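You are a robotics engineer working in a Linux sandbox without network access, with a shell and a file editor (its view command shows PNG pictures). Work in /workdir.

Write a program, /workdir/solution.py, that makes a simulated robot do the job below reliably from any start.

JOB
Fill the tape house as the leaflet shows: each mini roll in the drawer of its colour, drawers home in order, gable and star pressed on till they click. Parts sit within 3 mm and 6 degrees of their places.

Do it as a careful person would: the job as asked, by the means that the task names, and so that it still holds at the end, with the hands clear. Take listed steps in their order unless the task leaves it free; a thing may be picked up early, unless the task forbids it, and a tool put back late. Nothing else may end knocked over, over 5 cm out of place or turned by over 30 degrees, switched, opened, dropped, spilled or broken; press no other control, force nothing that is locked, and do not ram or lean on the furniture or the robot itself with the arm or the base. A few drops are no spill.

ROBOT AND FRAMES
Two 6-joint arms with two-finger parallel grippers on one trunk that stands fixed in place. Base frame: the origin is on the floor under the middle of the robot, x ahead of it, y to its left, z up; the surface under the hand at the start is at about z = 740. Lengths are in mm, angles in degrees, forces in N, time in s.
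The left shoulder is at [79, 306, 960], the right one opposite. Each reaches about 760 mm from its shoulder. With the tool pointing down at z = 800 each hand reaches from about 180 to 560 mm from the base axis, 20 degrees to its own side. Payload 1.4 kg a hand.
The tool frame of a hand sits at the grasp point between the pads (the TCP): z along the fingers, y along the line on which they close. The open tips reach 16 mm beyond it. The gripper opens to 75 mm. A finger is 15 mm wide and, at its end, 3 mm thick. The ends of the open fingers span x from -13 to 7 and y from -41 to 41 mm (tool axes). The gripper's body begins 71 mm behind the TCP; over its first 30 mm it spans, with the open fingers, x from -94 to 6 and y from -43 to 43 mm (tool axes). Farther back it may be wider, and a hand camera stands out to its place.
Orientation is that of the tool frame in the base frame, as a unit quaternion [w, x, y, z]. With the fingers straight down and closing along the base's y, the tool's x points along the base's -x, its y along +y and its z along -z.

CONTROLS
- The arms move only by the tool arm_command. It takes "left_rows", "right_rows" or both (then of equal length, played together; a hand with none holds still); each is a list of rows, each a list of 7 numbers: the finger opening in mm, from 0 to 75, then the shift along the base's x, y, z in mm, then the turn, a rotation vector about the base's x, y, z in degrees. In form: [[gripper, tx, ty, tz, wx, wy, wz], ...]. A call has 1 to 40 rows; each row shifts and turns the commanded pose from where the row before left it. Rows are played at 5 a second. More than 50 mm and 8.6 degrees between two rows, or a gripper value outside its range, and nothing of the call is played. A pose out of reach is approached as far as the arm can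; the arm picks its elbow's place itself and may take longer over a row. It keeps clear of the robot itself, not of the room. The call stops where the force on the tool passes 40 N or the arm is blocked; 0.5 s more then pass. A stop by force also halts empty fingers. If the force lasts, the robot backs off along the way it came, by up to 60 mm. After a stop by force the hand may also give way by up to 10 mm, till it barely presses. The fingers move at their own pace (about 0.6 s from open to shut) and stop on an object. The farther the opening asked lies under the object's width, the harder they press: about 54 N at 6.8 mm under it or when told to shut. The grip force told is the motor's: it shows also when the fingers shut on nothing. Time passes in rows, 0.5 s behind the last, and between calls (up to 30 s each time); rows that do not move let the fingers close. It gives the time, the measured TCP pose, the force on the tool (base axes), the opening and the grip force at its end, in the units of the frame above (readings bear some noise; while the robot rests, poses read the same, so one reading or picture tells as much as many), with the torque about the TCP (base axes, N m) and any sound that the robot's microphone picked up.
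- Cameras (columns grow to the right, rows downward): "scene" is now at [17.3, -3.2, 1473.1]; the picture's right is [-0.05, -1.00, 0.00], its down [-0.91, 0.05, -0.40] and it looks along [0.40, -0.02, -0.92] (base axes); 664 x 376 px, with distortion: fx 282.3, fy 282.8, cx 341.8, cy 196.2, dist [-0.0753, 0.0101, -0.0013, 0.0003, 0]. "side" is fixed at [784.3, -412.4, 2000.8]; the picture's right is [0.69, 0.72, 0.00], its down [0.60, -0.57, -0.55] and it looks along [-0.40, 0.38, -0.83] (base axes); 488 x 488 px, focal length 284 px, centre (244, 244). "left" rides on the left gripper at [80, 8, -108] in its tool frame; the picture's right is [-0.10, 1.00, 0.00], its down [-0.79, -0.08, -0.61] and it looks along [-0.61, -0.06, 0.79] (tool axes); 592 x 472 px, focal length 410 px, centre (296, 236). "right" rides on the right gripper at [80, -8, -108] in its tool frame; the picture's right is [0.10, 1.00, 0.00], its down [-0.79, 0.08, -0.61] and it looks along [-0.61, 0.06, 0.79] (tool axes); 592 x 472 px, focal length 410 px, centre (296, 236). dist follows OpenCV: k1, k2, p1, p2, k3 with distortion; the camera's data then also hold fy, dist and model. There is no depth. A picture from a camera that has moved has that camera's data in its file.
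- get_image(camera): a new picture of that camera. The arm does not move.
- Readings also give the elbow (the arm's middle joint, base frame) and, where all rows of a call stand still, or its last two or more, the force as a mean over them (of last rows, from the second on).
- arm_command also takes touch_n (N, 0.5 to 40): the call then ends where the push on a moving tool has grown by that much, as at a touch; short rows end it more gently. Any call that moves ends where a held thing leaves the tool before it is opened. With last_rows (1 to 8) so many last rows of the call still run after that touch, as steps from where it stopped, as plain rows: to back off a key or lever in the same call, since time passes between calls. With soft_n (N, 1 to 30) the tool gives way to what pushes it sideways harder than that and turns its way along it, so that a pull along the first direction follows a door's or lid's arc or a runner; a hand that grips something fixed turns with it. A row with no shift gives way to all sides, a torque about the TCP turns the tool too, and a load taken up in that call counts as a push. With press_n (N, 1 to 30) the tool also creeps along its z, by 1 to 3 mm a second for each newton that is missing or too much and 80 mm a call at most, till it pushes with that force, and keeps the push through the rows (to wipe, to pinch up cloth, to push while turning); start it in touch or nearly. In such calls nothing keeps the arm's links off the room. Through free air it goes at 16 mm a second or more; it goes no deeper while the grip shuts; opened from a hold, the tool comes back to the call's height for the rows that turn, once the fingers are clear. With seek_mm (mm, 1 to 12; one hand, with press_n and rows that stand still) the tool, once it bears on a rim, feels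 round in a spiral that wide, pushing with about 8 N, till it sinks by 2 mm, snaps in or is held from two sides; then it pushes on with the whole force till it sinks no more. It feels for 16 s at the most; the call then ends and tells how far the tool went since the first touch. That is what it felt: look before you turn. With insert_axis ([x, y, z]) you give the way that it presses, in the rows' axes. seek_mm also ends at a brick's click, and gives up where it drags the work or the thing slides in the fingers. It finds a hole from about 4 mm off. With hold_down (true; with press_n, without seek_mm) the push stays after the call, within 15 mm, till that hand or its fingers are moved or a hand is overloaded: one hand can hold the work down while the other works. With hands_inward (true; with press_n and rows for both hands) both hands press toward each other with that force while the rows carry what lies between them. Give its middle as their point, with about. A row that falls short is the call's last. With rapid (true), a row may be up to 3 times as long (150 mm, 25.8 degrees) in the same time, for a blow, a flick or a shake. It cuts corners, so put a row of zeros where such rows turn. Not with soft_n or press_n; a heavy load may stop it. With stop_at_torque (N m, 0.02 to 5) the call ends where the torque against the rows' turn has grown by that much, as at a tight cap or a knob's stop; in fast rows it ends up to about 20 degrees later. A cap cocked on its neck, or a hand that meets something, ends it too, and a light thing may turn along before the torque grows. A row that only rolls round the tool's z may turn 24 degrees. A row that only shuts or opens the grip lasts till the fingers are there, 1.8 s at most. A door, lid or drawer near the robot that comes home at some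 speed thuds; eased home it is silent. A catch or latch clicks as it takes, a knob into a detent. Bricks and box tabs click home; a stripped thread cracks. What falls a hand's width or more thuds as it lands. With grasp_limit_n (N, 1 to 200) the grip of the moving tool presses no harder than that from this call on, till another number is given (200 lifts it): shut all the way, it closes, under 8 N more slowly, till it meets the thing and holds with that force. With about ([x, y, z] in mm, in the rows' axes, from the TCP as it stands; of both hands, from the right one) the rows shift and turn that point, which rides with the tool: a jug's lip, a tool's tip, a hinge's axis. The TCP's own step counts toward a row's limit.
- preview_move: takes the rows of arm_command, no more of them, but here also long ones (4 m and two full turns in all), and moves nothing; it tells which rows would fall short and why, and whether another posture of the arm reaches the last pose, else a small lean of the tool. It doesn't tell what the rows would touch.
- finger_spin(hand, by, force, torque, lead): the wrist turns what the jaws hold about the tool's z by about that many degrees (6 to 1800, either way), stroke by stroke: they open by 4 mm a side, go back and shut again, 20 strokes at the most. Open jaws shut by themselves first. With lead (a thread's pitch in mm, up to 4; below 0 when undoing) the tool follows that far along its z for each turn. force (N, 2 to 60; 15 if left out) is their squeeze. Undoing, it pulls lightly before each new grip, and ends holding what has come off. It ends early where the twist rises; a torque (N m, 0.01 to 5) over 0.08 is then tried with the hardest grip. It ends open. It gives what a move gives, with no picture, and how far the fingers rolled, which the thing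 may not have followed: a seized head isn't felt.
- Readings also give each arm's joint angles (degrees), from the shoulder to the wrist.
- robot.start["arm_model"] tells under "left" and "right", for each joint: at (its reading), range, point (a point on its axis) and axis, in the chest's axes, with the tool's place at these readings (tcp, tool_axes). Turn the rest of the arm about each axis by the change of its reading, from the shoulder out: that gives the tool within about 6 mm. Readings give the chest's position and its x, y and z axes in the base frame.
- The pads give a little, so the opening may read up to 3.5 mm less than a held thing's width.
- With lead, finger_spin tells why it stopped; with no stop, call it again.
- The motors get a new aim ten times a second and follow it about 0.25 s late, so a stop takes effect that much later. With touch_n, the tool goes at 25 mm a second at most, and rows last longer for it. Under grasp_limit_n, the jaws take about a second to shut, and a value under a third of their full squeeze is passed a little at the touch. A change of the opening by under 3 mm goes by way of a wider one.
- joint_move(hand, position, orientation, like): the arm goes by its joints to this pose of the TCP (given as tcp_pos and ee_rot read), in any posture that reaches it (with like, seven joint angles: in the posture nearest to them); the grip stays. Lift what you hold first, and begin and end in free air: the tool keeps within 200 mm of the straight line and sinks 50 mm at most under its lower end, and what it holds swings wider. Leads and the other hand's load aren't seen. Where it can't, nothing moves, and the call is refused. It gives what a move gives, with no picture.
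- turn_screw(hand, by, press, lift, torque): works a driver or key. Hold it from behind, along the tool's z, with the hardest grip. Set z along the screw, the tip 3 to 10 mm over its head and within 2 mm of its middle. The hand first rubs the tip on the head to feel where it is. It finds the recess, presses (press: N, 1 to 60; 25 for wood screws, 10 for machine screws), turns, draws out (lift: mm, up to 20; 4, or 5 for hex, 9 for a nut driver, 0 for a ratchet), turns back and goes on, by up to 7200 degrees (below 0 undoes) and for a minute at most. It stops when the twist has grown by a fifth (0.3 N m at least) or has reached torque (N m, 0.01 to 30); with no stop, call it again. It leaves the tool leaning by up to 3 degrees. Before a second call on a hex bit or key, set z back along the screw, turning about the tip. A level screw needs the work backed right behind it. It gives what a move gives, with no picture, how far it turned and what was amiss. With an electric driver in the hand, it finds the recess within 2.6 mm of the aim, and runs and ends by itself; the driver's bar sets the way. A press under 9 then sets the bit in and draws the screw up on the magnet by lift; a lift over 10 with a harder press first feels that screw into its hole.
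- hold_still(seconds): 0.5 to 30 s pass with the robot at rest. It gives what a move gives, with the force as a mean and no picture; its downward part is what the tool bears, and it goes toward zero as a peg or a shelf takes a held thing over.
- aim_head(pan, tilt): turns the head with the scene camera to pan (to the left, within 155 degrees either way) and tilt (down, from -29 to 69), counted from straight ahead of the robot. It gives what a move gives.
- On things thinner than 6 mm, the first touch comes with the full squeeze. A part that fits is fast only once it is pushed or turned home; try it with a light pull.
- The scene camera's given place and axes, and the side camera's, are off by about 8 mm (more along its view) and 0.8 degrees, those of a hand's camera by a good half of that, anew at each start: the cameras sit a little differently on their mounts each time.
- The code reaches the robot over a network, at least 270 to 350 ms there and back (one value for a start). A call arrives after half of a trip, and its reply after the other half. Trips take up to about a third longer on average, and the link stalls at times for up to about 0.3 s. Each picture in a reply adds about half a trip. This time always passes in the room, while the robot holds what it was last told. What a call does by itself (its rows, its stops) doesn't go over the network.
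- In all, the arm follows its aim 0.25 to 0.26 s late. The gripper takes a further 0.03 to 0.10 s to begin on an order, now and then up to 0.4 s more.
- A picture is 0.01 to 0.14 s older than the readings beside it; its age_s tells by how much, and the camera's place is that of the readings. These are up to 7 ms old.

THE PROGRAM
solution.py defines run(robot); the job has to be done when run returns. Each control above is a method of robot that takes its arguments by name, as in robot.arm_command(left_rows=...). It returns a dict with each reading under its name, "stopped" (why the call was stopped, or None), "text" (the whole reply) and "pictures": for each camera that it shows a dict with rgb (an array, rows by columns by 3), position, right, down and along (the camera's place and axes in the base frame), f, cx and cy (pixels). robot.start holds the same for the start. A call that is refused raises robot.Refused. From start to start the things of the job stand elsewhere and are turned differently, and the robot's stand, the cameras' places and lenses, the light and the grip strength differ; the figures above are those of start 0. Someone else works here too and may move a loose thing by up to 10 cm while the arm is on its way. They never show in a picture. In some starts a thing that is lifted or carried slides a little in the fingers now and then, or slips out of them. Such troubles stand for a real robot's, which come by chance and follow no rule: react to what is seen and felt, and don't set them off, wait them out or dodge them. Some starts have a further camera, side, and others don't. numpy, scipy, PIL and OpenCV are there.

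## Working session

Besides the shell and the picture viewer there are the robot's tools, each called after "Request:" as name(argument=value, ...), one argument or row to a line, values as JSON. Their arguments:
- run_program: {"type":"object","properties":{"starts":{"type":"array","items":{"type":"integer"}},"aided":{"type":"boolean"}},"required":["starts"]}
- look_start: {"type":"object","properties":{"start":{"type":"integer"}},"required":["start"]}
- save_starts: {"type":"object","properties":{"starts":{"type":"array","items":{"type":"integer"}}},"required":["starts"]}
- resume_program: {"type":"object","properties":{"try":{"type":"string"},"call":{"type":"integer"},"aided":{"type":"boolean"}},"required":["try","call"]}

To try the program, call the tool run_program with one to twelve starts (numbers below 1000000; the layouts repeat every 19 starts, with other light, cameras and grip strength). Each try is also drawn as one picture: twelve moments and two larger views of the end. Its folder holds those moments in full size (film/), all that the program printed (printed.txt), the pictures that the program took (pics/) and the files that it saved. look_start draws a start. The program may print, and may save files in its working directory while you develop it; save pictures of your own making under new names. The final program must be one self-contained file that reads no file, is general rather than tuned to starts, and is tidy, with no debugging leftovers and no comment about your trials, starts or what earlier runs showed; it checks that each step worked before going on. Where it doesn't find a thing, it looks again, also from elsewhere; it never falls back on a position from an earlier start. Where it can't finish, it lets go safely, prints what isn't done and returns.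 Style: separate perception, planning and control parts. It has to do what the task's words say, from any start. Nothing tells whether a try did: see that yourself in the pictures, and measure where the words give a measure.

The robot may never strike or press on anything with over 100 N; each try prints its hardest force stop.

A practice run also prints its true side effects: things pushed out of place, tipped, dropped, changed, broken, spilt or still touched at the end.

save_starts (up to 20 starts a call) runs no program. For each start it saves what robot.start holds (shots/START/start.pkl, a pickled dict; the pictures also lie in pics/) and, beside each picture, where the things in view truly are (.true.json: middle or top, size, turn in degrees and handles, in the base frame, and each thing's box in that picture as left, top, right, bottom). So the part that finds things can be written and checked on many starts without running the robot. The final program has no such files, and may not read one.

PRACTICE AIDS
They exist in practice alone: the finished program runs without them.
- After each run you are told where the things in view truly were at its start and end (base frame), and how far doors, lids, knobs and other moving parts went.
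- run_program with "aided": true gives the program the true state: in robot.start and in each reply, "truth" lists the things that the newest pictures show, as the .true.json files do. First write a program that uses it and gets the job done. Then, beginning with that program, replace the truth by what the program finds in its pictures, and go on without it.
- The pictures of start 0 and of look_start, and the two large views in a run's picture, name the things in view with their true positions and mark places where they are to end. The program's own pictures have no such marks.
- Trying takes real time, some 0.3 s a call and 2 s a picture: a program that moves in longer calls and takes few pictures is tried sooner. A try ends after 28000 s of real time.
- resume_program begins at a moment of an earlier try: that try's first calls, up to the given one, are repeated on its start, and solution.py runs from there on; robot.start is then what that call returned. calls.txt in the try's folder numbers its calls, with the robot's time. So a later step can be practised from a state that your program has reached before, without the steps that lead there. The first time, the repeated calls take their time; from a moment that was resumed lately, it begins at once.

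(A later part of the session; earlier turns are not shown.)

```bash
cd /workdir/dev; cat src/85_job*
```

```text
# =============================================================================
# The job
# =============================================================================

class Job:
    """The steps of the job. Each starts from the things as they are known, so each can be tried again."""

    def __init__(self, robot):
        self.world = World()
        self.arms = [Arm(robot, name, self.world) for name in ("left", "right")]
        self.kit = {}

    @property
    def house(self):
        return self.kit[HOUSE]

    def find_kit(self):
        self.kit = survey(self.world)
        self.house.first_pose = WORK_PLACE

    def work_zone(self):
        return WORK_ZONE, self.house.pose if astray(self.house.pose) < 30 else WORK_PLACE

    def in_work_zone(self, thing):
        return room_among([self.work_zone()], skin_of([thing], np.eye(4))[None])[0] < 0

    def clear(self, thing, shunned=()):
        carry_out(thing, required(plan_clearing(self.world, thing, [self.work_zone(), *shunned]), f"move the {thing}"))

    def slide(self, thing, move):
        """Slides a thing, or else first lifts what is in its way."""
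        for blocker in move.blockers:
            self.clear(blocker, [swept(self.world, thing, move, 40.0)])
        if not move.blockers:
            slide(thing, move)

    def bring_house(self):
        for _ in range(12):
            if astray(self.house.pose) < 22:
                return
            self.slide(self.house, required(plan_house_slide(self.world, self.house), "bring the house within reach"))
        raise Trouble("the house does not come within reach")

    def clear_work_zone(self, but=None):
        for thing in self.world.things:
            if thing.shape in SMALL and not thing.bearer and thing is not but and self.in_work_zone(thing):
                self.clear(thing)

    def fetch(self, thing):
        """Draws a small part nearer, and slides large things out of its way, till it can be taken."""
        for _ in range(14):
            if graspable(self.world, thing):
                return
            move = plan_fetching(self.world, thing)
            if move:
                self.slide(thing, move)
            else:
                self.make_way(*required(plan_way(self.world, thing), f"get at the {thing}"))
        raise Trouble(f"the {thing} does not come within reach")

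    def make_way(self, thing, way):
        home = thing.home
        zones = [way] if thing is self.house else [way, self.work_zone()]

        def score(places):
            return 3.0 * intrusion(zones, thing.shape, places) + 0.2 * displacement(thing.shape, places, home)

        move = plan_slide(self.world, thing, shoves(self.world, thing, home), score, 5.0)
        self.slide(thing, required(move, f"move the {thing} aside"))

    def bring_near(self, thing):
        if not handy(self.world, self.house, thing):
            self.fetch(thing)
            self.clear(thing)

    def gather(self):
        """Brings near, as far as it can, those small parts that could not be taken with the house at its work place."""
        parts = [thing for thing in self.world.things if thing.shape in SMALL]
        for thing in sorted(parts, key=lambda thing: remoteness(self.world, thing.pose[None])[0]):
            with contextlib.suppress(Trouble):
                self.persist(self.bring_near, thing)

    def fill(self, colour):
        world, roll, drawer = self.world, self.kit[ROLL, colour], self.kit[DRAWER, colour]
        if roll.bearer is drawer:
            return
        self.clear_work_zone(but=drawer)
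        self.fetch(roll)
        for _ in range(6):
            ready = plan_stowing(world, self.house, drawer)[0] < 60
            move = ready and plan_drop(world, roll, drawer)
            if move and (move.cost < 60 or at_station(self.house, drawer)):
                yaw = yaw_of(inverse(drawer.pose) @ move.goal)
                pick(move.arm, roll, move.grasp)
                return drop_in(move.arm, drawer, yaw)
            if ready and at_station(self.house, drawer):
                self.clear(roll)
            else:
                self.present(drawer)
        raise Trouble(f"the {roll} and its drawer do not come together")

    def centre(self, roll):
        for allowed in (2.8, 2.8, 3.0, 3.2):
            if centred(roll, allowed):
                return
            arm, seat, drawn = required(plan_centring(self.world, roll), f"centre the {roll}")
            centre(arm, roll, seat, drawn)

    def present(self, drawer):
        self.fetch(drawer)
        move = plan_station(self.world, self.house, drawer)
        if move:
            carry_out(drawer, move)
        else:
            self.clear(drawer)

    def stow(self, colour):
        world, drawer = self.world, self.kit[DRAWER, colour]
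        if drawer.bearer is not self.house:
            self.bring_house()
            self.fill(colour)
            self.centre(self.kit[ROLL, colour])
            for _ in range(3):
                if plan_stowing(world, self.house, drawer)[0] > 60:
                    self.present(drawer)
            _, arm, side = plan_stowing(world, self.house, drawer)
            pick(required(arm, f"put the {drawer} in"), drawer, STOWING_GRASP)
            Entry(arm, self.house, side).run()
        arm = min(world.arms, key=lambda one: gap(one.pose, drawer.pose))
        push_home(arm, self.house, drawer)

    def take_from_stand(self, part, bearer):
        """Picks up the gable or the star with a grasp that can also put it on its bearer."""
        world = self.world
        for _ in range(8):
            move = plan_mounting(world, part, bearer)
            if move and move.cost < 110:
                break
            offering = plan_offering(world, part, bearer)
            making_room = offering or plan_making_room(world, self.house, part, bearer)
            if making_room is None:
                break
            self.slide(part.bearer if offering else self.house, making_room)
        move = required(move, f"take the {part}")
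        pick(move.arm, part, move.grasp, PEG + 12.0)

    def mount(self, part_shape, bearer_shape):
        part, bearer = self.kit[part_shape], self.kit[bearer_shape]
        if part.bearer is bearer:
            return
        if part.bearer is None:
            raise Trouble(f"the {part} has fallen")
        if part.bearer not in self.arms:
            self.take_from_stand(part, bearer)
        seats = mounting_seats(part)
        strains = strain(part.bearer, bearer.pose @ seats @ inverse(part.place))
        if not np.isfinite(strains).any():
            self.bring_house()
        Fitting(part.bearer, bearer, seats[strains.argmin()]).run()

    def put_back(self, shape):
        stand = self.kit[shape]
        for _ in range(8):
            if out_of_place(stand.pose, stand.home) < 1.0:
                return
            self.slide(stand, required(plan_return(self.world, stand, stand.home), f"put the {stand} back"))
        raise Trouble(f"the {stand} does not go back to its place")

    def inspect(self):
        """Looks at the finished house from either side, and pushes home any drawer that has crept out."""
        drawers = [self.kit[DRAWER, colour] for colour in COLOURS]
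        parts = [*drawers, self.kit[GABLE], self.kit[STAR]]
        for part in parts:
            part.loosen(part.play)
        for arm in self.arms:
            arm.other.park()
            view = plan_witness(self.world, arm, self.house.pose @ shift(z=95.0), arm.other, [arm.other.pose])
            arm.travel(required(view, "see the house"), grip=MAX_OPENING)
            watch(arm, self.house)
            parts = [part for part in parts if not part.sighting]
        for drawer in drawers:
            if drawer in parts or sticking_out(drawer) > 2.2:
                self.stow(drawer.name)
        for part in parts:
            if part not in drawers:
                part.missed = LOST
                find(self.world, part)

    def withdraw(self):
        for arm in self.arms:
            arm.park()

    def recover(self):
        """Sets down small parts and finds what is missed, so that any step can begin."""
        for arm in self.arms:
            if arm.load:
                check_load(arm)
            if arm.load and arm.load.shape in SMALL:
                set_down(arm, required(plan_setting_down(self.world, arm), f"set the {arm.load} down"))
        for thing in self.kit.values():
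            if thing.missed >= LOST and not thing.bearer and thing.shape in FINDERS and thing.shape is not LEAFLET:
                for roll in self.world.borne_by(thing) * (thing.shape is DRAWER):
                    leave_in(thing, roll)
                find(self.world, thing)
        for roll in self.world.of(ROLL):
            if roll.missed >= LOST and roll.root.shape is DRAWER:
                find(self.world, roll)

    def persist(self, step, *arguments):
        for left in range(TRIES, -1, -1):
            try:
                self.recover()
                return step(*arguments)
            except Trouble:
                if not left:
                    raise

    def give_up(self):
        """Sets down what the hands hold, and takes them out of the way."""
        for arm in self.arms:
            with contextlib.suppress(Trouble):
                if arm.load:
                    set_down(arm, required(plan_setting_down(self.world, arm), f"set the {arm.load} down"))
            with contextlib.suppress(Trouble):
                if arm.load:
                    lay_down(arm)
                arm.park()

    def run(self):
        steps = {"finding the kit": [self.find_kit], "gathering the far parts": [self.gather],
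                 **{f"the {colour} roll and drawer": [self.stow, colour] for colour in COLOURS},
                 "the gable": [self.mount, GABLE, HOUSE], "putting the gable's rest back": [self.put_back, HOLDER],
                 "the star": [self.mount, STAR, GABLE], "putting the star's block back": [self.put_back, BLOCK],
                 "the last check": [self.inspect], "taking the hands away": [self.withdraw]}
        try:
            for name in list(steps):
                self.persist(*steps[name])
                del steps[name]
        except Exception as error:
            print(f"Stopped, as {error}. Not done: {'; '.join(steps)}.")
            self.give_up()
        else:
            print("The tape house is filled, and the gable and the star have clicked home.")


TRIES = 8


def run(robot):
    Job(robot).run()
```

```bash
cd /workdir/dev; cat src/75_skills*
```

```text
# =============================================================================
# Control: taking, carrying and sliding things, guided by the hand's camera
# =============================================================================

def misfit(a, b, lever=40.0):
    """How far apart two poses are, with their turn counted at a lever's length."""
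    step = to_step(inverse(a) @ b)
    return np.linalg.norm(np.r_[step[:3], lever * np.radians(step[3:])])


def watch(arm, *things, witness=None):
    """Takes a picture in which the things have to show, and a second one if they do not. A witness looks too."""
    for _ in range(2):
        unseen = things
        for viewer in filter(None, (arm, witness)):
            viewer.look()
            unseen = [thing for thing in unseen if not arm.world.shows(thing)]
        if not unseen:
            return
        for thing in unseen:
            thing.loosen(thing.play)
    lost = unseen[0] if unseen[0].shape is ROLL or isinstance(unseen[0].root, Arm) else unseen[0].root
    lost.missed += LOST
    raise Trouble(f"the {unseen[0]} does not show where it should")


def settle(arm, goal, things, tolerance, tries=3, lever=15.0, witness=None):
    """Looks and corrects till the tool is at a goal, which is a function of the estimate."""
    planned = goal()
    for left in range(tries, -1, -1):
        watch(arm, *things, witness=witness)
        if misfit(planned, goal()) > 25:
            raise Trouble(f"the {things[0]} has moved")
        spot = arm.load.place if arm.load else shift(z=10.0)
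        miss = misfit(arm.pose @ spot, goal() @ spot, lever)
        if miss < tolerance or not left:
            return miss
        if miss > 6.0:
            arm.straight(goal(), speed=30.0)
        else:
            arm.nudge(goal(), spot[:3, 3], lever)


def reach(arm, thing, grasp):
    """Brings the hand down to a grasp."""
    def tool(height=0.0):
        return shift(z=height) @ thing.pose @ grasp.landing

    arm.travel(tool(grasp.lift), grip=grasp.opening)
    settle(arm, lambda: tool(grasp.lift), [thing], 5.0 if grasp.width > 10 else 1.5)
    thing.root.first_pose = thing.root.home
    arm.straight(tool(), speed=45.0)
    if grasp.width and not Space(arm.world, arm, [thing]).blind(arm.pose[None])[0]:
        settle(arm, tool, [thing], 2.0, tries=1)


def clasp(arm, thing, grasp):
    """Shuts the fingers on a thing, which lines it up between the pads."""
    along_pads = to_step(inverse(arm.pose) @ thing.pose @ grasp.landing) * (1, 0, 1, 0, 1, 0)
    if grasp.pull:
        drawn = thing.pose @ shift(-grasp.pull) @ inverse(thing.pose) @ arm.pose
        arm.set_grip(45.0, grasp_limit_n=25.0)
        arm.move(arm.solve(between(arm.pose, drawn, 7)[1:]), np.linspace(41.0, 17.0, 7), touching=True)
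    arm.set_grip(0.0, grasp_limit_n=25.0 if thing.shape in SMALL else 50.0)
    if not max(0.7, grasp.width - 5.0) < arm.opening < grasp.width + 2.5:
        arm.set_grip(grasp.opening)
        arm.mishaps.append(arm.pose)
        thing.root.missed = LOST
        raise Trouble(f"the fingers did not close on the {thing} as they should")
    closing = np.abs(grasp.seat[:3, 1])
    play = np.r_[3.0 - 2.6 * closing, 0.7 + 3.0 * closing]
    thing.put(arm, from_step(along_pads) @ inverse(grasp.seat), play / 3, play)
    arm.load, arm.grasp = thing, grasp


def release(arm, opening):
    """Opens the fingers, and returns the pose in which they leave their load."""
    place = arm.load.pose
    arm.set_grip(min(MAX_OPENING, opening))
    arm.load.put_on_table(place, sliding(2.0, 2.0))
    arm.load = None
    return place


def check_load(arm):
    """Shuts the fingers once more, and notes if their load has slipped out."""
    arm.set_grip(0.0)
    if arm.opening < arm.grasp.width - 6.0:
        arm.load.put_on_table(arm.load.pose, sliding(30.0, 30.0))
        arm.load.missed, arm.load = LOST, None


def rise(arm, height, speed=60.0):
    arm.straight(shift(z=height) @ arm.pose, speed=speed)


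def pick(arm, thing, grasp, height=12.0):
    reach(arm, thing, grasp)
    clasp(arm, thing, grasp)
    rise(arm, height, speed=40.0)
    if not Space(arm.world, arm).blind(arm.pose[None])[0]:
        watch(arm, thing)


def set_down(arm, goal):
    """Carries the load to a pose on the table, and lets it go there."""
    thing, grasp = arm.load, arm.grasp
    arm.travel(shift(z=13.0) @ goal @ inverse(thing.place))
    arm.look()
    arm.straight(shift(z=-0.5) @ goal @ inverse(thing.place), speed=30.0, touching=True)
    release(arm, grasp.opening)
    rise(arm, grasp.lift)
    watch(arm, thing)


def lay_down(arm):
    """Lowers the load straight down to the table, and lets it go."""
    height = skin_of([arm.load], np.eye(4))[:, 2].min() - TABLE
    with contextlib.suppress(Trouble):
        arm.straight(shift(z=-height) @ arm.pose, speed=20.0, touching=True)
    release(arm, arm.grasp.opening)
    rise(arm, arm.grasp.lift)


def carry_out(thing, move):
    pick(move.arm, thing, move.grasp)
    set_down(move.arm, move.goal)


def slide(thing, move):
    """Slides a thing over the table, in a grip or before the shut fingers."""
    arm, grasp = move.arm, move.grasp
    reach(arm, thing, grasp)
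    _, tools = course(thing, move)
    if grasp.width:
        clasp(arm, thing, grasp)
        try:
            arm.follow(shift(z=3.0 * (thing.shape in SMALL)) @ tools, speed=70.0, touching=True)
        finally:
            release(arm, grasp.opening)
        thing.loosen(sliding(4.0, 8.0) * (thing.shape in SMALL))
    else:
        thing.put_on_table(move.goal, sliding(20.0, 15.0))
        thing.missed = LOST
        arm.follow(tools, speed=40.0, touching=True)
    rise(arm, grasp.lift)
    if grasp.width:
        watch(arm, thing)
    else:
        arm.look()
        find(arm.world, thing)


# =============================================================================
# Control: rolls into drawers, drawers into cubbies
# =============================================================================

def leave_in(drawer, roll):
    """Notes that a roll has been left at its aim in a drawer, where it has yet to be seen."""
    roll.put(drawer, ROLL_AIM @ ROLL_SEAT, IN_DRAWER, IN_DRAWER)
    roll.missed = LOST
    drawer.loosen(sliding(0.5, 0.5))


def drop_in(arm, drawer, yaw):
    """Lets the held roll go at a drawer's rim, turned by a yaw in the drawer's frame. Lower, it could tip the drawer."""
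    roll = arm.load

    def tool(height):
        return shift(z=height) @ drawer.pose @ OVER_RIM @ turn("z", yaw) @ inverse(roll.place)

    arm.travel(tool(12.0))
    watch(arm, drawer, roll)
    arm.straight(tool(0.0), speed=25.0)
    if settle(arm, lambda: tool(0.0), [drawer, roll], 1.2, tries=6, lever=8.0) > 3.0:
        raise Trouble(f"the {roll} does not come over its drawer")
    release(arm, 50.0)
    leave_in(drawer, roll)
    rise(arm, 10.0)
    watch(arm, drawer, roll)


def centre(arm, roll, seat, drawn):
    """Draws a roll to its aim with a fingertip in its core."""
    drawer = roll.bearer

    def tool(height):
        return shift(z=height) @ drawer.pose @ seat

    arm.travel(tool(18.0), grip=0.0)
    settle(arm, lambda: tool(18.0), [drawer], 3.5, lever=0.0)
    arm.straight(tool(0.0), speed=25.0)
    settle(arm, lambda: tool(0.0), [drawer], 1.5, tries=2, lever=0.0)
    leave_in(drawer, roll)
    arm.nudge(drawer.pose @ drawn, np.array([0.0, 0.0, 14.0]), 5.0)
    arm.straight(tool(24.0), speed=40.0)
    watch(arm, drawer, roll)


class Entry:
    """Leads a held drawer into its cubby: one corner first, then along the wall and the floor that it meets.

    The house slides at a light touch, so the drawer is not pushed on before it is seen to be in line.
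    """

    def __init__(self, arm, house, side):
        self.arm, self.house, self.side = arm, house, side
        self.drawer, self.cubby = arm.load, CUBBIES[arm.load.name]

    def tool(self, stage):
        return self.house.pose @ entering(self.cubby, self.side, *stage) @ inverse(self.drawer.place)

    def corner(self):
        """The leading corner's depth in the cubby, and the room at the cubby's mouth from the wall and the floor."""
        place = inverse(self.house.pose @ self.cubby) @ self.drawer.pose
        corner = carry(place, (24, 24 * self.side, 0))
        depth = corner[0] + 24.3
        _, y, z = corner - depth * place[:3, 0]
        return depth, (24.75 - self.side * y, z - 0.3)

    def feel(self, *stages):
        self.arm.straight(*map(self.tool, stages), speed=20.0, touching=stages[-1] != NOSED_IN)
        self.house.loosen(sliding(1.0, 0.5))
        watch(self.arm, self.house, self.drawer)
        return self.corner()

    def lodge(self):
        """Puts the corner in, and moves it to the wall before the floor, whose friction would hold it back."""
        depth, rooms = self.feel(NOSED_IN)
        for wall in (-2.0, -3.5, -5.0):
            if depth < 1.0 or min(rooms) < -1.8 or max(rooms) < 1.2:
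                break
            depth, rooms = self.feel((NOSED_IN[0], 1.0, wall, 3.0), (NOSED_IN[0], 1.0, wall, wall / 2))
        return depth > 1.0 and min(rooms) > -1.8 and max(rooms) < 1.6

    def back_out(self):
        self.arm.straight(shift(-max(0.0, 12.0 + self.corner()[0])) @ self.arm.pose, speed=25.0, touching=True)

    def lead_in(self):
        arm, things = self.arm, [self.house, self.drawer]
        settle(arm, lambda: self.tool(BEFORE_CUBBY), things, 5.0)
        for _ in range(4):
            arm.straight(self.tool(POISED), speed=25.0)
            settle(arm, lambda: self.tool(POISED), things, 1.6)
            if self.lodge() and all(self.feel(*stages)[0] > stages[-1][0] - 6.0 for stages in GLIDES):
                return
            self.back_out()
            watch(arm, *things)
        raise Trouble(f"the {self.drawer} catches on the house")

    def run(self):
        self.arm.travel(self.tool(BEFORE_CUBBY))
        try:
            self.lead_in()
        except Trouble:
            self.back_out()
            raise
        seat = self.cubby @ shift(self.corner()[0] - 48.3, 0.0, 0.5)
        release(self.arm, 60.0)
        self.drawer.put(self.house, seat, IN_CUBBY, IN_CUBBY)


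IN_CUBBY = np.array([2.5, 0.5, 0.25, 0.2, 0.3, 1.0])
IN_DRAWER = np.array([2.3, 2.3, 0.3, 0.3, 0.3, 0.0])


def sticking_out(drawer):
    return -(inverse(CUBBIES[drawer.name]) @ drawer.place)[0, 3]


def push_home(arm, house, drawer):
    """Pushes a drawer's front, to either side of its knob, till it is seen to be flush with the house."""
    cubby = CUBBIES[drawer.name]

    def tool(out):
        return house.pose @ cubby @ shift(-out) @ PUSHING_SEAT

    for past in (4.0, 6.0, 8.0):
        if misfit(arm.pose, tool(sticking_out(drawer))) > 40:
            arm.travel(tool(sticking_out(drawer) + 26.0), grip=PUSHING_OPENING)
        else:
            arm.straight(tool(sticking_out(drawer) + 16.0), speed=50.0)
            arm.set_grip(PUSHING_OPENING)
        watch(arm, house)
        arm.straight(tool(sticking_out(drawer) + 4.0), tool(-past), speed=25.0, touching=True)
        drawer.put(house, cubby @ shift(z=0.5), IN_CUBBY, IN_CUBBY)
        house.loosen(sliding(1.5, 0.7))
        arm.straight(tool(20.0), house.pose @ cubby @ CHECKING_SEATS[arm.chain.side], speed=150.0, grip=70.0)
        watch(arm, house, drawer)
        if sticking_out(drawer) < 1.8:
            return
    raise Trouble(f"the {drawer} does not go home")


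# =============================================================================
# Control: pressing on the gable and the star
# =============================================================================

class Fitting:
    """Sinks a held part's pegs into their holes while the other hand's camera looks on, and presses till it clicks."""

    def __init__(self, arm, bearer, seat):
        self.arm, self.part, self.bearer, self.seat = arm, arm.load, bearer, seat
        self.witness = None
        self.things = [bearer, self.part]
        self.lever = 60.0 if self.part.shape is GABLE else 10.0

    def tool(self, height):
        return self.bearer.pose @ shift(z=height) @ self.seat @ inverse(self.part.place)

    def offset(self):
        return (inverse(self.bearer.pose @ self.seat) @ self.part.pose)[:3, 3]

    def look(self):
        self.bearer.root.loosen(sliding(1.0, 0.5))
        self.part.loosen(self.part.play / 4)
        watch(self.arm, *self.things, witness=self.witness)

    def approach(self):
        arm, other = self.arm, self.arm.other
        arm.travel(self.tool(PEG + 18.0))
        target = pose(carry(self.bearer.pose @ self.seat, (0, 0, 10)))
        view = plan_witness(arm.world, other, target, arm, [self.tool(-10.0), arm.pose])
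        if view is not None:
            with contextlib.suppress(NoWay):
                other.travel(view, grip=MAX_OPENING, alone=False)
                self.witness = other
        settle(arm, lambda: self.tool(PEG + 18.0), self.things, 5.0, witness=self.witness)
        arm.straight(self.tool(PEG + 3.0), speed=25.0)
        if settle(arm, lambda: self.tool(PEG + 3.0), self.things, 2.0, lever=self.lever, witness=self.witness) > 5:
            raise Trouble(f"the {self.part} does not come over its place")

    def wipe(self, count):
        """Slides the part over where its holes seem to be, and each time a little to another side of that."""
        over = self.tool(self.offset()[2])
        toward = (over @ self.part.place - self.part.pose)[:3, 3] + carry(turn("z", 137.5 * count), (0.2 * count, 0, 0))
        beyond = self.part.pose[:3, 3] + toward * (1 + 1.5 / np.linalg.norm(toward))
        self.arm.wipe(pose(beyond - (over @ self.part.place)[:3, 3]) @ over, self.part.pose[:3, 3], 2.0)

    def sink(self):
        forces = [5.0, 10.0, 15.0, 20.0, 28.0]
        self.arm.straight(self.tool(PEG - 5.0), speed=15.0, touching=True)
        for count in range(16):
            if self.arm.clicked:
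                return
            self.look()
            if np.linalg.norm(self.offset()[:2]) > 4.5 and self.offset()[2] < PEG - 2.5 or not forces:
                break
            if self.offset()[2] > PEG - 2.5:
                self.wipe(count)
            else:
                self.arm.press(self.tool(0.0), self.part.pose[:3, 3], forces.pop(0))
        raise Trouble(f"the {self.part} does not click home")

    def run(self):
        arm = self.arm
        self.approach()
        arm.clicked = False
        try:
            self.sink()
        except Trouble:
            if not arm.clicked:
                rise(arm, PEG + 14.0 - self.offset()[2], speed=20.0)
                raise
        release(arm, arm.grasp.opening)
        self.part.put(self.bearer, self.seat, floating(0.5, 0.5), floating(1.0, 1.0))
        rise(arm, arm.grasp.lift)
```

```bash
cd /workdir/dev; cat src/70_control*; cat src/66_steps*
```

```text
# =============================================================================
# Control: moving a soft arm with friction in its joints
# =============================================================================

class Trouble(Exception):
    """A step did not go as planned."""


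class NoWay(Trouble):
    """No clear way was found; nothing has moved."""


def required(plan, what):
    if plan is None:
        raise Trouble(f"there is no way to {what}")
    return plan


class Arm(ArmModel):
    """Moves one arm. Each joint is aimed ahead of its path by what its friction holds it back."""

    DRAG = np.array([0.26, 0.21, 0.42, 0.41, 0.34, 0.39]) + ArmModel.BACKLASH
    DRAG_BY_LOAD = np.array([0.0, 0.07, 0.0, 0.0, 0.0, 0.0])
    SAG = np.array([0.0, 0.0, 0.14, 0.06, 0.0, 0.0])
    SCATTER = np.array([0.09, 0.2, 0.3, 0.24, 0.14, 0.13])
    STIFFNESS = np.radians([80.0, 80.0, 80.0, 15.0, 10.0, 10.0])  # N m for each degree

    def __init__(self, robot, name, world):
        super().__init__(name, np.round(robot.start["chest position"]), world.estimate)
        self.robot, self.world = robot, world
        self.clicked = False
        self.take(robot.start)
        self.aim = self.joints
        self.tool_from_camera = inverse(camera_of(robot.start["pictures"][name])) @ self.chain.tool(self.joints)
        self.aim_error = Estimate()
        self.aim_error.add(np.zeros(6), floating(0.7, 0.1))
        self.grip = MAX_OPENING
        self.load = self.grasp = None
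        self.mishaps = []  # Tool poses at which something has failed.
        world.arms.append(self)

    def take(self, reply):
        joints = np.delete(reply[f"{self.name}_joint angles"], 2)
        self.read(self.chain.sharpen(joints, reply[f"{self.name}_tcp_pos"]), reply[f"{self.name}_gripper_width"])
        self.clicked |= "snap" in reply.get("heard", "")

    def play(self, aims, grip=None, **options):
        """Plays joint aims, one to a row, with one opening or one for each, and returns the reply."""
        grips = np.broadcast_to(self.grip if grip is None else grip, len(aims)).tolist()
        self.grip = grips[-1]
        targets = self.chain.tool(np.vstack([self.aim, aims]))
        rows = []
        for before, after, opening in zip(targets, targets[1:], grips):
            step = np.r_[after[:3, 3] - before[:3, 3], turn_vector(after[:3, :3] @ before[:3, :3].T)]
            parts = math.ceil(max(np.linalg.norm(step[:3]) / 49.5, np.linalg.norm(step[3:]) / 8.5, 1))
            rows += [[float(opening), *(step / parts).tolist()]] * parts
        for first in range(0, len(rows), 40):
            try:
                reply = self.robot.arm_command(**{f"{self.name}_rows": rows[first:first + 40]}, **options)
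            except self.robot.Refused as refusal:
                raise Trouble(f"a move of the {self.name} arm was refused: {refusal}") from refusal
            for arm in self.world.arms:
                arm.take(reply)
            if reply["stopped"] or "out of reach" in reply["text"]:
                self.aim = self.joints
                self.aim_error.loosen(np.arange(6), floating(3.0, 0.6))
                raise Trouble(f"the {self.name} arm stopped: {reply['stopped'] or 'out of reach'}")
        self.aim = aims[-1]
        return reply

    def paced(self, tools, speed):
        """The joint angles along a path of tool poses, one for each row, eased in and out."""
        joints = self.solve(tools)
        if slack(joints + (0, 0, 6, 0, 0, 0)).min() < -6.0:
            raise NoWay("a pose is out of reach")
        joints = unstretched(joints)
        ways = np.linalg.norm(np.diff(tools[:, :3, 3], axis=0), axis=1)
        turns = np.linalg.norm(turn_vector(tools[1:, :3, :3] @ tools[:-1, :3, :3].swapaxes(1, 2)), axis=1)
        swings = np.abs(np.diff(joints, axis=0)).max(axis=1)
        progress = np.r_[0.0, np.cumsum(np.maximum(ways, 5.5 * np.maximum(turns, swings)) + 1e-6)]
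        ease = 2 + (speed > 100)
        rows = np.arange(math.ceil(5 * progress[-1] / speed) + ease - 1)
        steps = np.minimum(np.minimum(rows + 1, len(rows) - rows), ease)
        marks = np.cumsum(steps) / steps.sum() * progress[-1]
        return np.stack([np.interp(marks, progress, column) for column in joints.T], axis=1)

    @property
    def angles(self):
        """The joints' readings without their backlash."""
        return self.joints - self.BACKLASH * self.heading

    def led(self, path):
        """The aims that draw the joints along a path. A joint with no way to go keeps its aim."""
        aims, last = [self.aim], self.angles
        for joints, load in zip(path, self.chain.loads(path)):
            moving = np.abs(joints - last) > 0.03
            lead = (self.DRAG + self.DRAG_BY_LOAD * np.abs(load)) * np.sign(joints - last) - self.SAG
            aims.append(np.where(moving, joints + lead, aims[-1]))
            last = np.where(moving, joints, last)
        return np.array(aims[1:])

    def nudge(self, goal, spot, lever):
        """A small correction by as few joints as will do, as each one that moves comes to rest a little off.

        What counts is the place of a spot in the tool's frame, and the turn at a lever's length.
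        """
        centred = step_map(pose(-carry(self.pose, spot)))
        weights = np.repeat([1.0, np.radians(lever)], 3)
        rates = weights[:, None] * (centred @ self.chain.twists(self.frames(self.joints)))
        miss = weights * (centred @ step_map(self.pose) @ to_step(inverse(self.pose) @ goal))
        options = []
        for chosen in itertools.product((0, 1), repeat=6):
            step = np.linalg.lstsq(rates * chosen, miss, rcond=0.02)[0]
            scatter = (rates * chosen * self.SCATTER) ** 2
            options.append((((rates @ step - miss) ** 2).sum() + scatter.sum() + 0.02 * step @ step, step))
        step = min(options[1:], key=lambda option: option[0])[1]
        self.move(unstretched(self.angles + np.outer((0.5, 1.0, 1.0), step)))

    def follow(self, tools, speed=200.0, grip=None, **options):
        return self.move(self.paced(tools, speed), grip, **options)

    def move(self, path, grip=None, touching=False, **options):
        before = self.aim
        reply = self.play(self.led(path), grip, **options)
        if touching:
            self.aim_error.loosen(np.arange(6), floating(1.5, 0.5))
        else:
            self.check_aim(path[-1], self.aim != before)
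        return reply

    def check_aim(self, goal, moved):
        """Rows are relative, so the robot's aim is known only from where free moves come to rest."""
        frames = self.chain.frames(self.aim)
        rates = np.linalg.solve(self.chain.twists(frames), step_map(pose(frames[-1][:3, 3])))
        rates[:, 3:] = rates[:, 3:] @ frames[-1][:3, :3]
        self.aim_error.absorb(rates[moved], (self.angles - goal)[moved], np.diag((1.5 * self.SCATTER[moved]) ** 2))
        self.aim = self.aim + rates @ self.aim_error.mean
        self.aim_error.loosen(np.arange(6), floating(0.12, 0.04))
        self.aim_error.mean[:] = 0.0

    def levers(self, spot):
        """The torque (N m) on each joint for a newton along each axis at a spot."""
        return np.degrees(step_map(pose(-spot)) @ self.chain.twists(self.frames(self.joints)))[:3] / 1000

    def press(self, tool, spot, force):
        """Bears down on a spot with the tool at a pose, and lets up. Each joint is aimed past it by what it gives."""
        levers = -self.levers(spot)[2]
        lead = force * levers / self.STIFFNESS + self.DRAG * np.tanh(levers / 0.03)
        self.aim_error.loosen(np.arange(6), floating(1.5, 0.5))
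        return self.play(self.solve(tool) + np.outer((0.1, 0.25, 0.45, 0.65, 0.85, 1, 1, 1, 0.6, 0.2, 0.05), lead))

    def wipe(self, tool, spot, force):
        """Slides to a pose, bearing down lightly on a spot."""
        levers, way = self.levers(spot), self.solve(tool) - self.angles
        heading = (levers @ way)[:2] / np.linalg.norm((levers @ way)[:2])
        down, along = -force * levers[2] / self.STIFFNESS, 0.5 * force * heading @ levers[:2] / self.STIFFNESS
        self.aim_error.loosen(np.arange(6), floating(0.5, 0.2))
        return self.play(self.angles - self.SAG + down + np.outer(np.arange(8) / 7, way)
                         + np.outer((0, 0.5, 1, 1, 1, 1, 1, 1), along + self.DRAG * np.tanh(way / 0.08)))

    def straight(self, *goals, speed=80.0, **options):
        corners = [self.pose, *goals]
        return self.follow(np.concatenate([between(a, b, 6) for a, b in zip(corners, goals)]), speed, **options)

    @property
    def other(self):
        return next(arm for arm in self.world.arms if arm is not self)

    def travel(self, goal, grip=None, speed=200.0, alone=True):
        """Moves clear of all things. Where there is little room, the fingers open only at the goal."""
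        if alone:
            self.other.park()
        space, widest = Space(self.world, self, with_other_hand=True), max(grip or 0.0, self.opening)
        for opening, room in ((widest, 12.0), (self.opening, 12.0), (self.opening, 4.0)):
            tools = route(space, self.pose, goal, opening, room)
            if tools is not None:
                self.follow(tools, speed, grip if opening == widest else None)
                return opening == widest or self.set_grip(grip)
        self.mishaps.append(goal)
        raise NoWay(f"the {self.name} arm finds no clear way")

    def set_grip(self, grip, **options):
        return self.play([self.aim], grip, **options)

    def picture(self):
        reply = self.robot.get_image(camera=self.name)
        data = reply["pictures"][self.name]
        self.clicked |= "snap" in reply.get("heard", "")
        self.read(self.chain.solve(camera_of(data) @ self.tool_from_camera), self.opening)
        return Picture(data)

    def look(self, *wanted):
        return self.world.observe(self, self.picture(), wanted)

    def park(self):
        rest = upright(*self.chain.shoulder[:2], 1010.0, 12.0 * self.chain.side) @ shift(190.0) @ FINGERS_DOWN
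        if np.abs(self.solve(rest) - self.joints).max() > 8:
            self.travel(rest, alone=False)
# =============================================================================
# Planning: the steps of the job
# =============================================================================

WORK_ZONE = Shape([box((-205, 95), (-150, 150), (0, 30))], 50.0)
WORK_PLACE = upright(440.0, 20.0, TABLE, 0.0)


def astray(places):
    """How far poses of the house are from those at which both arms can work on it."""
    middles = (places @ shift(42.0))[..., :2, 3] - (WORK_PLACE @ shift(42.0))[:2, 3]
    return np.linalg.norm(middles * (1.0, 0.7), axis=-1) + 2.0 * np.abs(yaw_of(places))


def displacement(shape, places, home):
    """How far the corners of a shape are from where they would be at its home, at the most."""
    corners = box(*shape.bulk.bounds.T)
    return np.linalg.norm(carry(places, corners) - carry(home, corners), axis=-1).max(axis=-1)


def handy(world, house, thing):
    """Whether a small part could be taken with the house at its work place."""
    grasps = GRASPS[thing.shape]
    for arm in world.arms:
        space = Space(world, arm, ignore=world.family(house))
        space.obstacles += [(HOUSE, shift(x) @ WORK_PLACE) for x in (0, 25)] * bool(thing.pose[0, 3] > 560)
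        if np.isfinite(landing_costs(space, thing.pose @ np.array([grasp.seat for grasp in grasps]), grasps)).any():
            return True
    return False


def plan_house_slide(world, house):
    """A slide that brings the house nearer to its work place, or else one after which it can be gripped."""
    holds = list(itertools.product(world.arms, GRASPS[HOUSE]))
    choices = shoves(world, house, WORK_PLACE)
    return (plan_slide(world, house, [choice for choice in choices if choice[0].width], astray, 12.0)
            or plan_slide(world, house, choices, lambda places: awkwardness(places, holds), 3.0))


def plan_fetching(world, thing, ignore=()):
    """A way to draw a small part nearer with the fingers' very tips."""
    choices = list((core_hooks if thing.shape is ROLL else wall_pinches)(thing, outward(world, thing)))
    return plan_slide(world, thing, choices, lambda places: remoteness(world, places), 10.0, ignore)


def plan_way(world, thing):
    """A large thing that bars the way to a small part, and the zone that it has to leave; or None."""
    movable = [other for other in world.things if other.shape in (HOUSE, HOLDER, BLOCK)]
    for ignore in (*([other] for other in movable), movable):
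        ignored = [member for other in ignore for member in world.family(other)]
        moves = [Move(cost, arm, grasp, thing.pose) for arm in world.arms
                 for cost, grasp in takeable(world, arm, thing.pose, GRASPS[thing.shape], ignored)]
        move = min(moves, key=lambda move: move.cost, default=None) or plan_fetching(world, thing, ignore)
        if move:
            way = swept(world, thing, move, 100.0)
            return max(ignore, key=lambda other: intrusion([way], other.shape, other.pose[None])[0]), way
    return None


def plan_clearing(world, thing, shunned):
    """A way to lift a small part to a free place outside the shunned shapes."""
    return plan_carry(world, thing, *free_places(world, thing, shunned))


def plan_setting_down(world, arm):
    """A place for what an arm holds, or None: a free one for a small part, and else the stand that it came from."""
    stands = [thing.pose @ seat for stand, part, seat in STANDS.values() if part is arm.load.shape
              for thing in world.of(stand)]
    goals, costs = (stands[0] @ turn("z", (0.0, 180.0)), 0.0) if stands else free_places(world, arm.load, [])
    costs = costs + landing_costs(Space(world, arm, ignore=world.family(arm.load)), goals @ inverse(arm.load.place),
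                                  [arm.grasp] * len(goals))
    return goals[costs.argmin()] if np.isfinite(costs).any() else None


def insertion_cost(world, arm, house, drawer, side):
    cubby = CUBBIES[drawer.name]
    stages = np.array([entering(cubby, side, *stage) for stage in (BEFORE_CUBBY, *GLIDES[0], *GLIDES[1])])
    pushes = cubby @ shift(np.array([5.0, -45.0])) @ PUSHING_SEAT
    tools = house.pose @ np.vstack([stages @ STOWING_GRASP.seat, pushes, [cubby @ CHECKING_SEATS[arm.chain.side]]])
    room = Space(world, arm, ignore=world.family(house) + world.family(drawer)).room(tools, 60.0).min()
    return strain(arm, tools).max() + 3.0 * max(0.0, 8.0 - room) if room > 2.0 else np.inf


def plan_stowing(world, house, drawer):
    """The cost, the arm and the leading side for taking a drawer into its cubby."""
    options = []
    for arm in world.arms:
        for cost, _ in takeable(world, arm, drawer.pose, [STOWING_GRASP], world.family(drawer)):
            options += [(cost + insertion_cost(world, arm, house, drawer, side), arm, side) for side in (1, -1)]
    return min(options, key=lambda option: option[0], default=(np.inf, None, 0))


def at_station(house, drawer):
    return (np.abs((inverse(house.pose) @ drawer.pose)[:2, 3] - (-105, 0)) < (30, 70)).all()


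def plan_station(world, house, drawer):
    """A way to set a drawer down before the house, ready to be put in, or else turned toward that."""
    x, y, yaw = grid((-90, -105, -120), (-60, 0, 60), np.arange(-180, 180, 15))
    goals = house.pose @ upright(x, y, 0, yaw)
    others = placed(thing for thing in world.things if thing.root is not drawer)
    free = room_among(others, carry(goals, DRAWER.skin)) > 12
    taking = np.min([landing_costs(Space(world, arm, world.family(drawer)), goals @ STOWING_GRASP.seat,
                                   [STOWING_GRASP] * len(goals)) for arm in world.arms], axis=0)
    costs = np.minimum(2.0 * taking, 100.0) + np.abs(yaw) + np.abs(y) / 10 + (x + 120) / 3
    return plan_carry(world, drawer, goals[free], costs[free])


def plan_drop(world, roll, drawer):
    """A way to carry a roll to just above a drawer's rim."""
    goals = drawer.pose @ OVER_RIM @ turn("z", np.arange(-180.0, 180.0, 20.0))
    return plan_carry(world, roll, goals, np.zeros(len(goals)), [g for g in GRASPS[ROLL] if g.cost <= tilt_cost(30)])


def off_aim(roll):
    return (roll.place - ROLL_AIM)[:2, 3]


def centred(roll, allowed):
    """Whether a roll will end near its drawer's middle, whether it creeps more or less than it usually does."""
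    x, y = off_aim(roll)
    return math.hypot(abs(x) + 1.2, y) < allowed


def plan_centring(world, roll):
    """An arm and two poses in the drawer's frame: with a fingertip in a roll's core, and with the roll drawn to its aim."""
    drawer, way = roll.bearer, np.r_[-off_aim(roll), 0.0] / np.linalg.norm(off_aim(roll))
    tips = turn("z", np.arange(0.0, 360.0, 15.0)) @ dipped(pointing(0.0, 28.0), 19.5, 4.5)[0]
    seats, options = shift(*roll.place[:2, 3]) @ tips, []
    for arm in world.arms:
        space = Space(world, arm, ignore=world.family(drawer))
        costs = landing_costs(space, drawer.pose @ seats, [Grasp(seat, 0.0, 20.0) for seat in seats])
        costs += np.abs(arm.solve(drawer.pose @ seats) - arm.joints).max(axis=1) / 3
        options.append((costs.min(), arm, costs.argmin()))
    cost, arm, best = min(options, key=lambda option: option[0])
    sunk = carry(tips[best], HOOK_POINTS)
    sunk = sunk[sunk[:, 2] < 19.5] * (1, 1, 0)
    free = (np.sqrt(CORE ** 2 - (sunk ** 2).sum(axis=1) + (sunk @ way) ** 2) - sunk @ way).min()
    return (arm, seats[best], ROLL_AIM @ pose(free * way) @ tips[best]) if np.isfinite(cost) else None


def mounting_seats(part):
    """Where a gable or a star may sit on its bearer; the star may face either way."""
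    return np.array([GABLE_SEAT] if part.shape is GABLE else [STAR_SEAT, STAR_SEAT @ turn("z", 180.0)])


def plan_mounting(world, part, bearer):
    goals = bearer.pose @ mounting_seats(part)
    return plan_carry(world, part, goals, np.zeros(len(goals)))


def plan_offering(world, part, bearer):
    """A slide of the stand after which its part is easier to take with a grasp that can also mount it."""
    stand, holds = part.bearer, []
    for arm, goal in itertools.product(world.arms, bearer.pose @ mounting_seats(part)):
        holds += [(arm, grasp._replace(seat=part.place @ grasp.seat, cost=cost))
                  for cost, grasp in takeable(world, arm, goal, GRASPS[part.shape], [part])]

    def score(places):
        return awkwardness(places, holds) + displacement(stand.shape, places, stand.pose) / 20

    return plan_slide(world, stand, shoves(world, stand, stand.pose), score, 3.0) if holds else None


def plan_making_room(world, house, part, bearer):
    """A slide of the house to where it does not bar the way to a part that is to be mounted on it."""
    goals, costs = shift(*grid((0, -25, -50), (0, -40, 40, -80, 80, 115))) @ house.pose, []
    for goal in goals:
        with house.supposed(goal):
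            move = plan_mounting(world, part, bearer)
        costs.append(move.cost + gap(goal, house.pose) / 10 if move else 500.0)

    def score(places):
        return np.array(costs)[gap(places[:, None], goals).argmin(axis=1)]

    return plan_slide(world, house, [(grasp, goals) for grasp in GRASPS[HOUSE]], score, 20.0)


def out_of_place(places, home):
    """How far poses are from a home, as a share of what may pass."""
    return np.maximum(gap(places, home) / 28.0, np.abs(wrap(yaw_of(places) - yaw_of(home))) / 16.0)


def plan_return(world, stand, home):
    """A slide of a stand to its home, or to where a square push takes it there."""
    def score(places):
        x, y = (inverse(home) @ places)[:, :2, 3].T
        return np.maximum(x, -0.3 * x) + np.abs(y) + 2.0 * np.abs(wrap(yaw_of(places) - yaw_of(home)))

    return plan_slide(world, stand, shoves(world, stand, home), score, 4.0)


def plan_witness(world, arm, target, other, busy):
    """A tool pose from which an arm sees a target from its front, clear of the other arm at some poses; or None."""
    yaws, tilts, ways = grid(np.arange(-90.0, 91.0, 15.0), (30.0, 40.0, 50.0), np.arange(220.0, 350.0, 25.0))
    spots = carry(arm.mount, np.c_[np.zeros(len(ways)), -0.2 * ways, ways])
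    tools = target @ pointing(yaws, tilts) @ shift(*-spots.T)
    space = Space(world, arm)
    space.obstacles += [part for tool in busy for part in arm_parts(other, tool, other.opening)]
    costs = strain(arm, tools) + np.abs(yaws + 35.0 * arm.chain.side) / 2 + np.abs(tilts - 42) / 2 + ways / 3
    costs[space.room(tools, MAX_OPENING) < 26] = np.inf
    return tools[costs.argmin()] if np.isfinite(costs).any() else None
```

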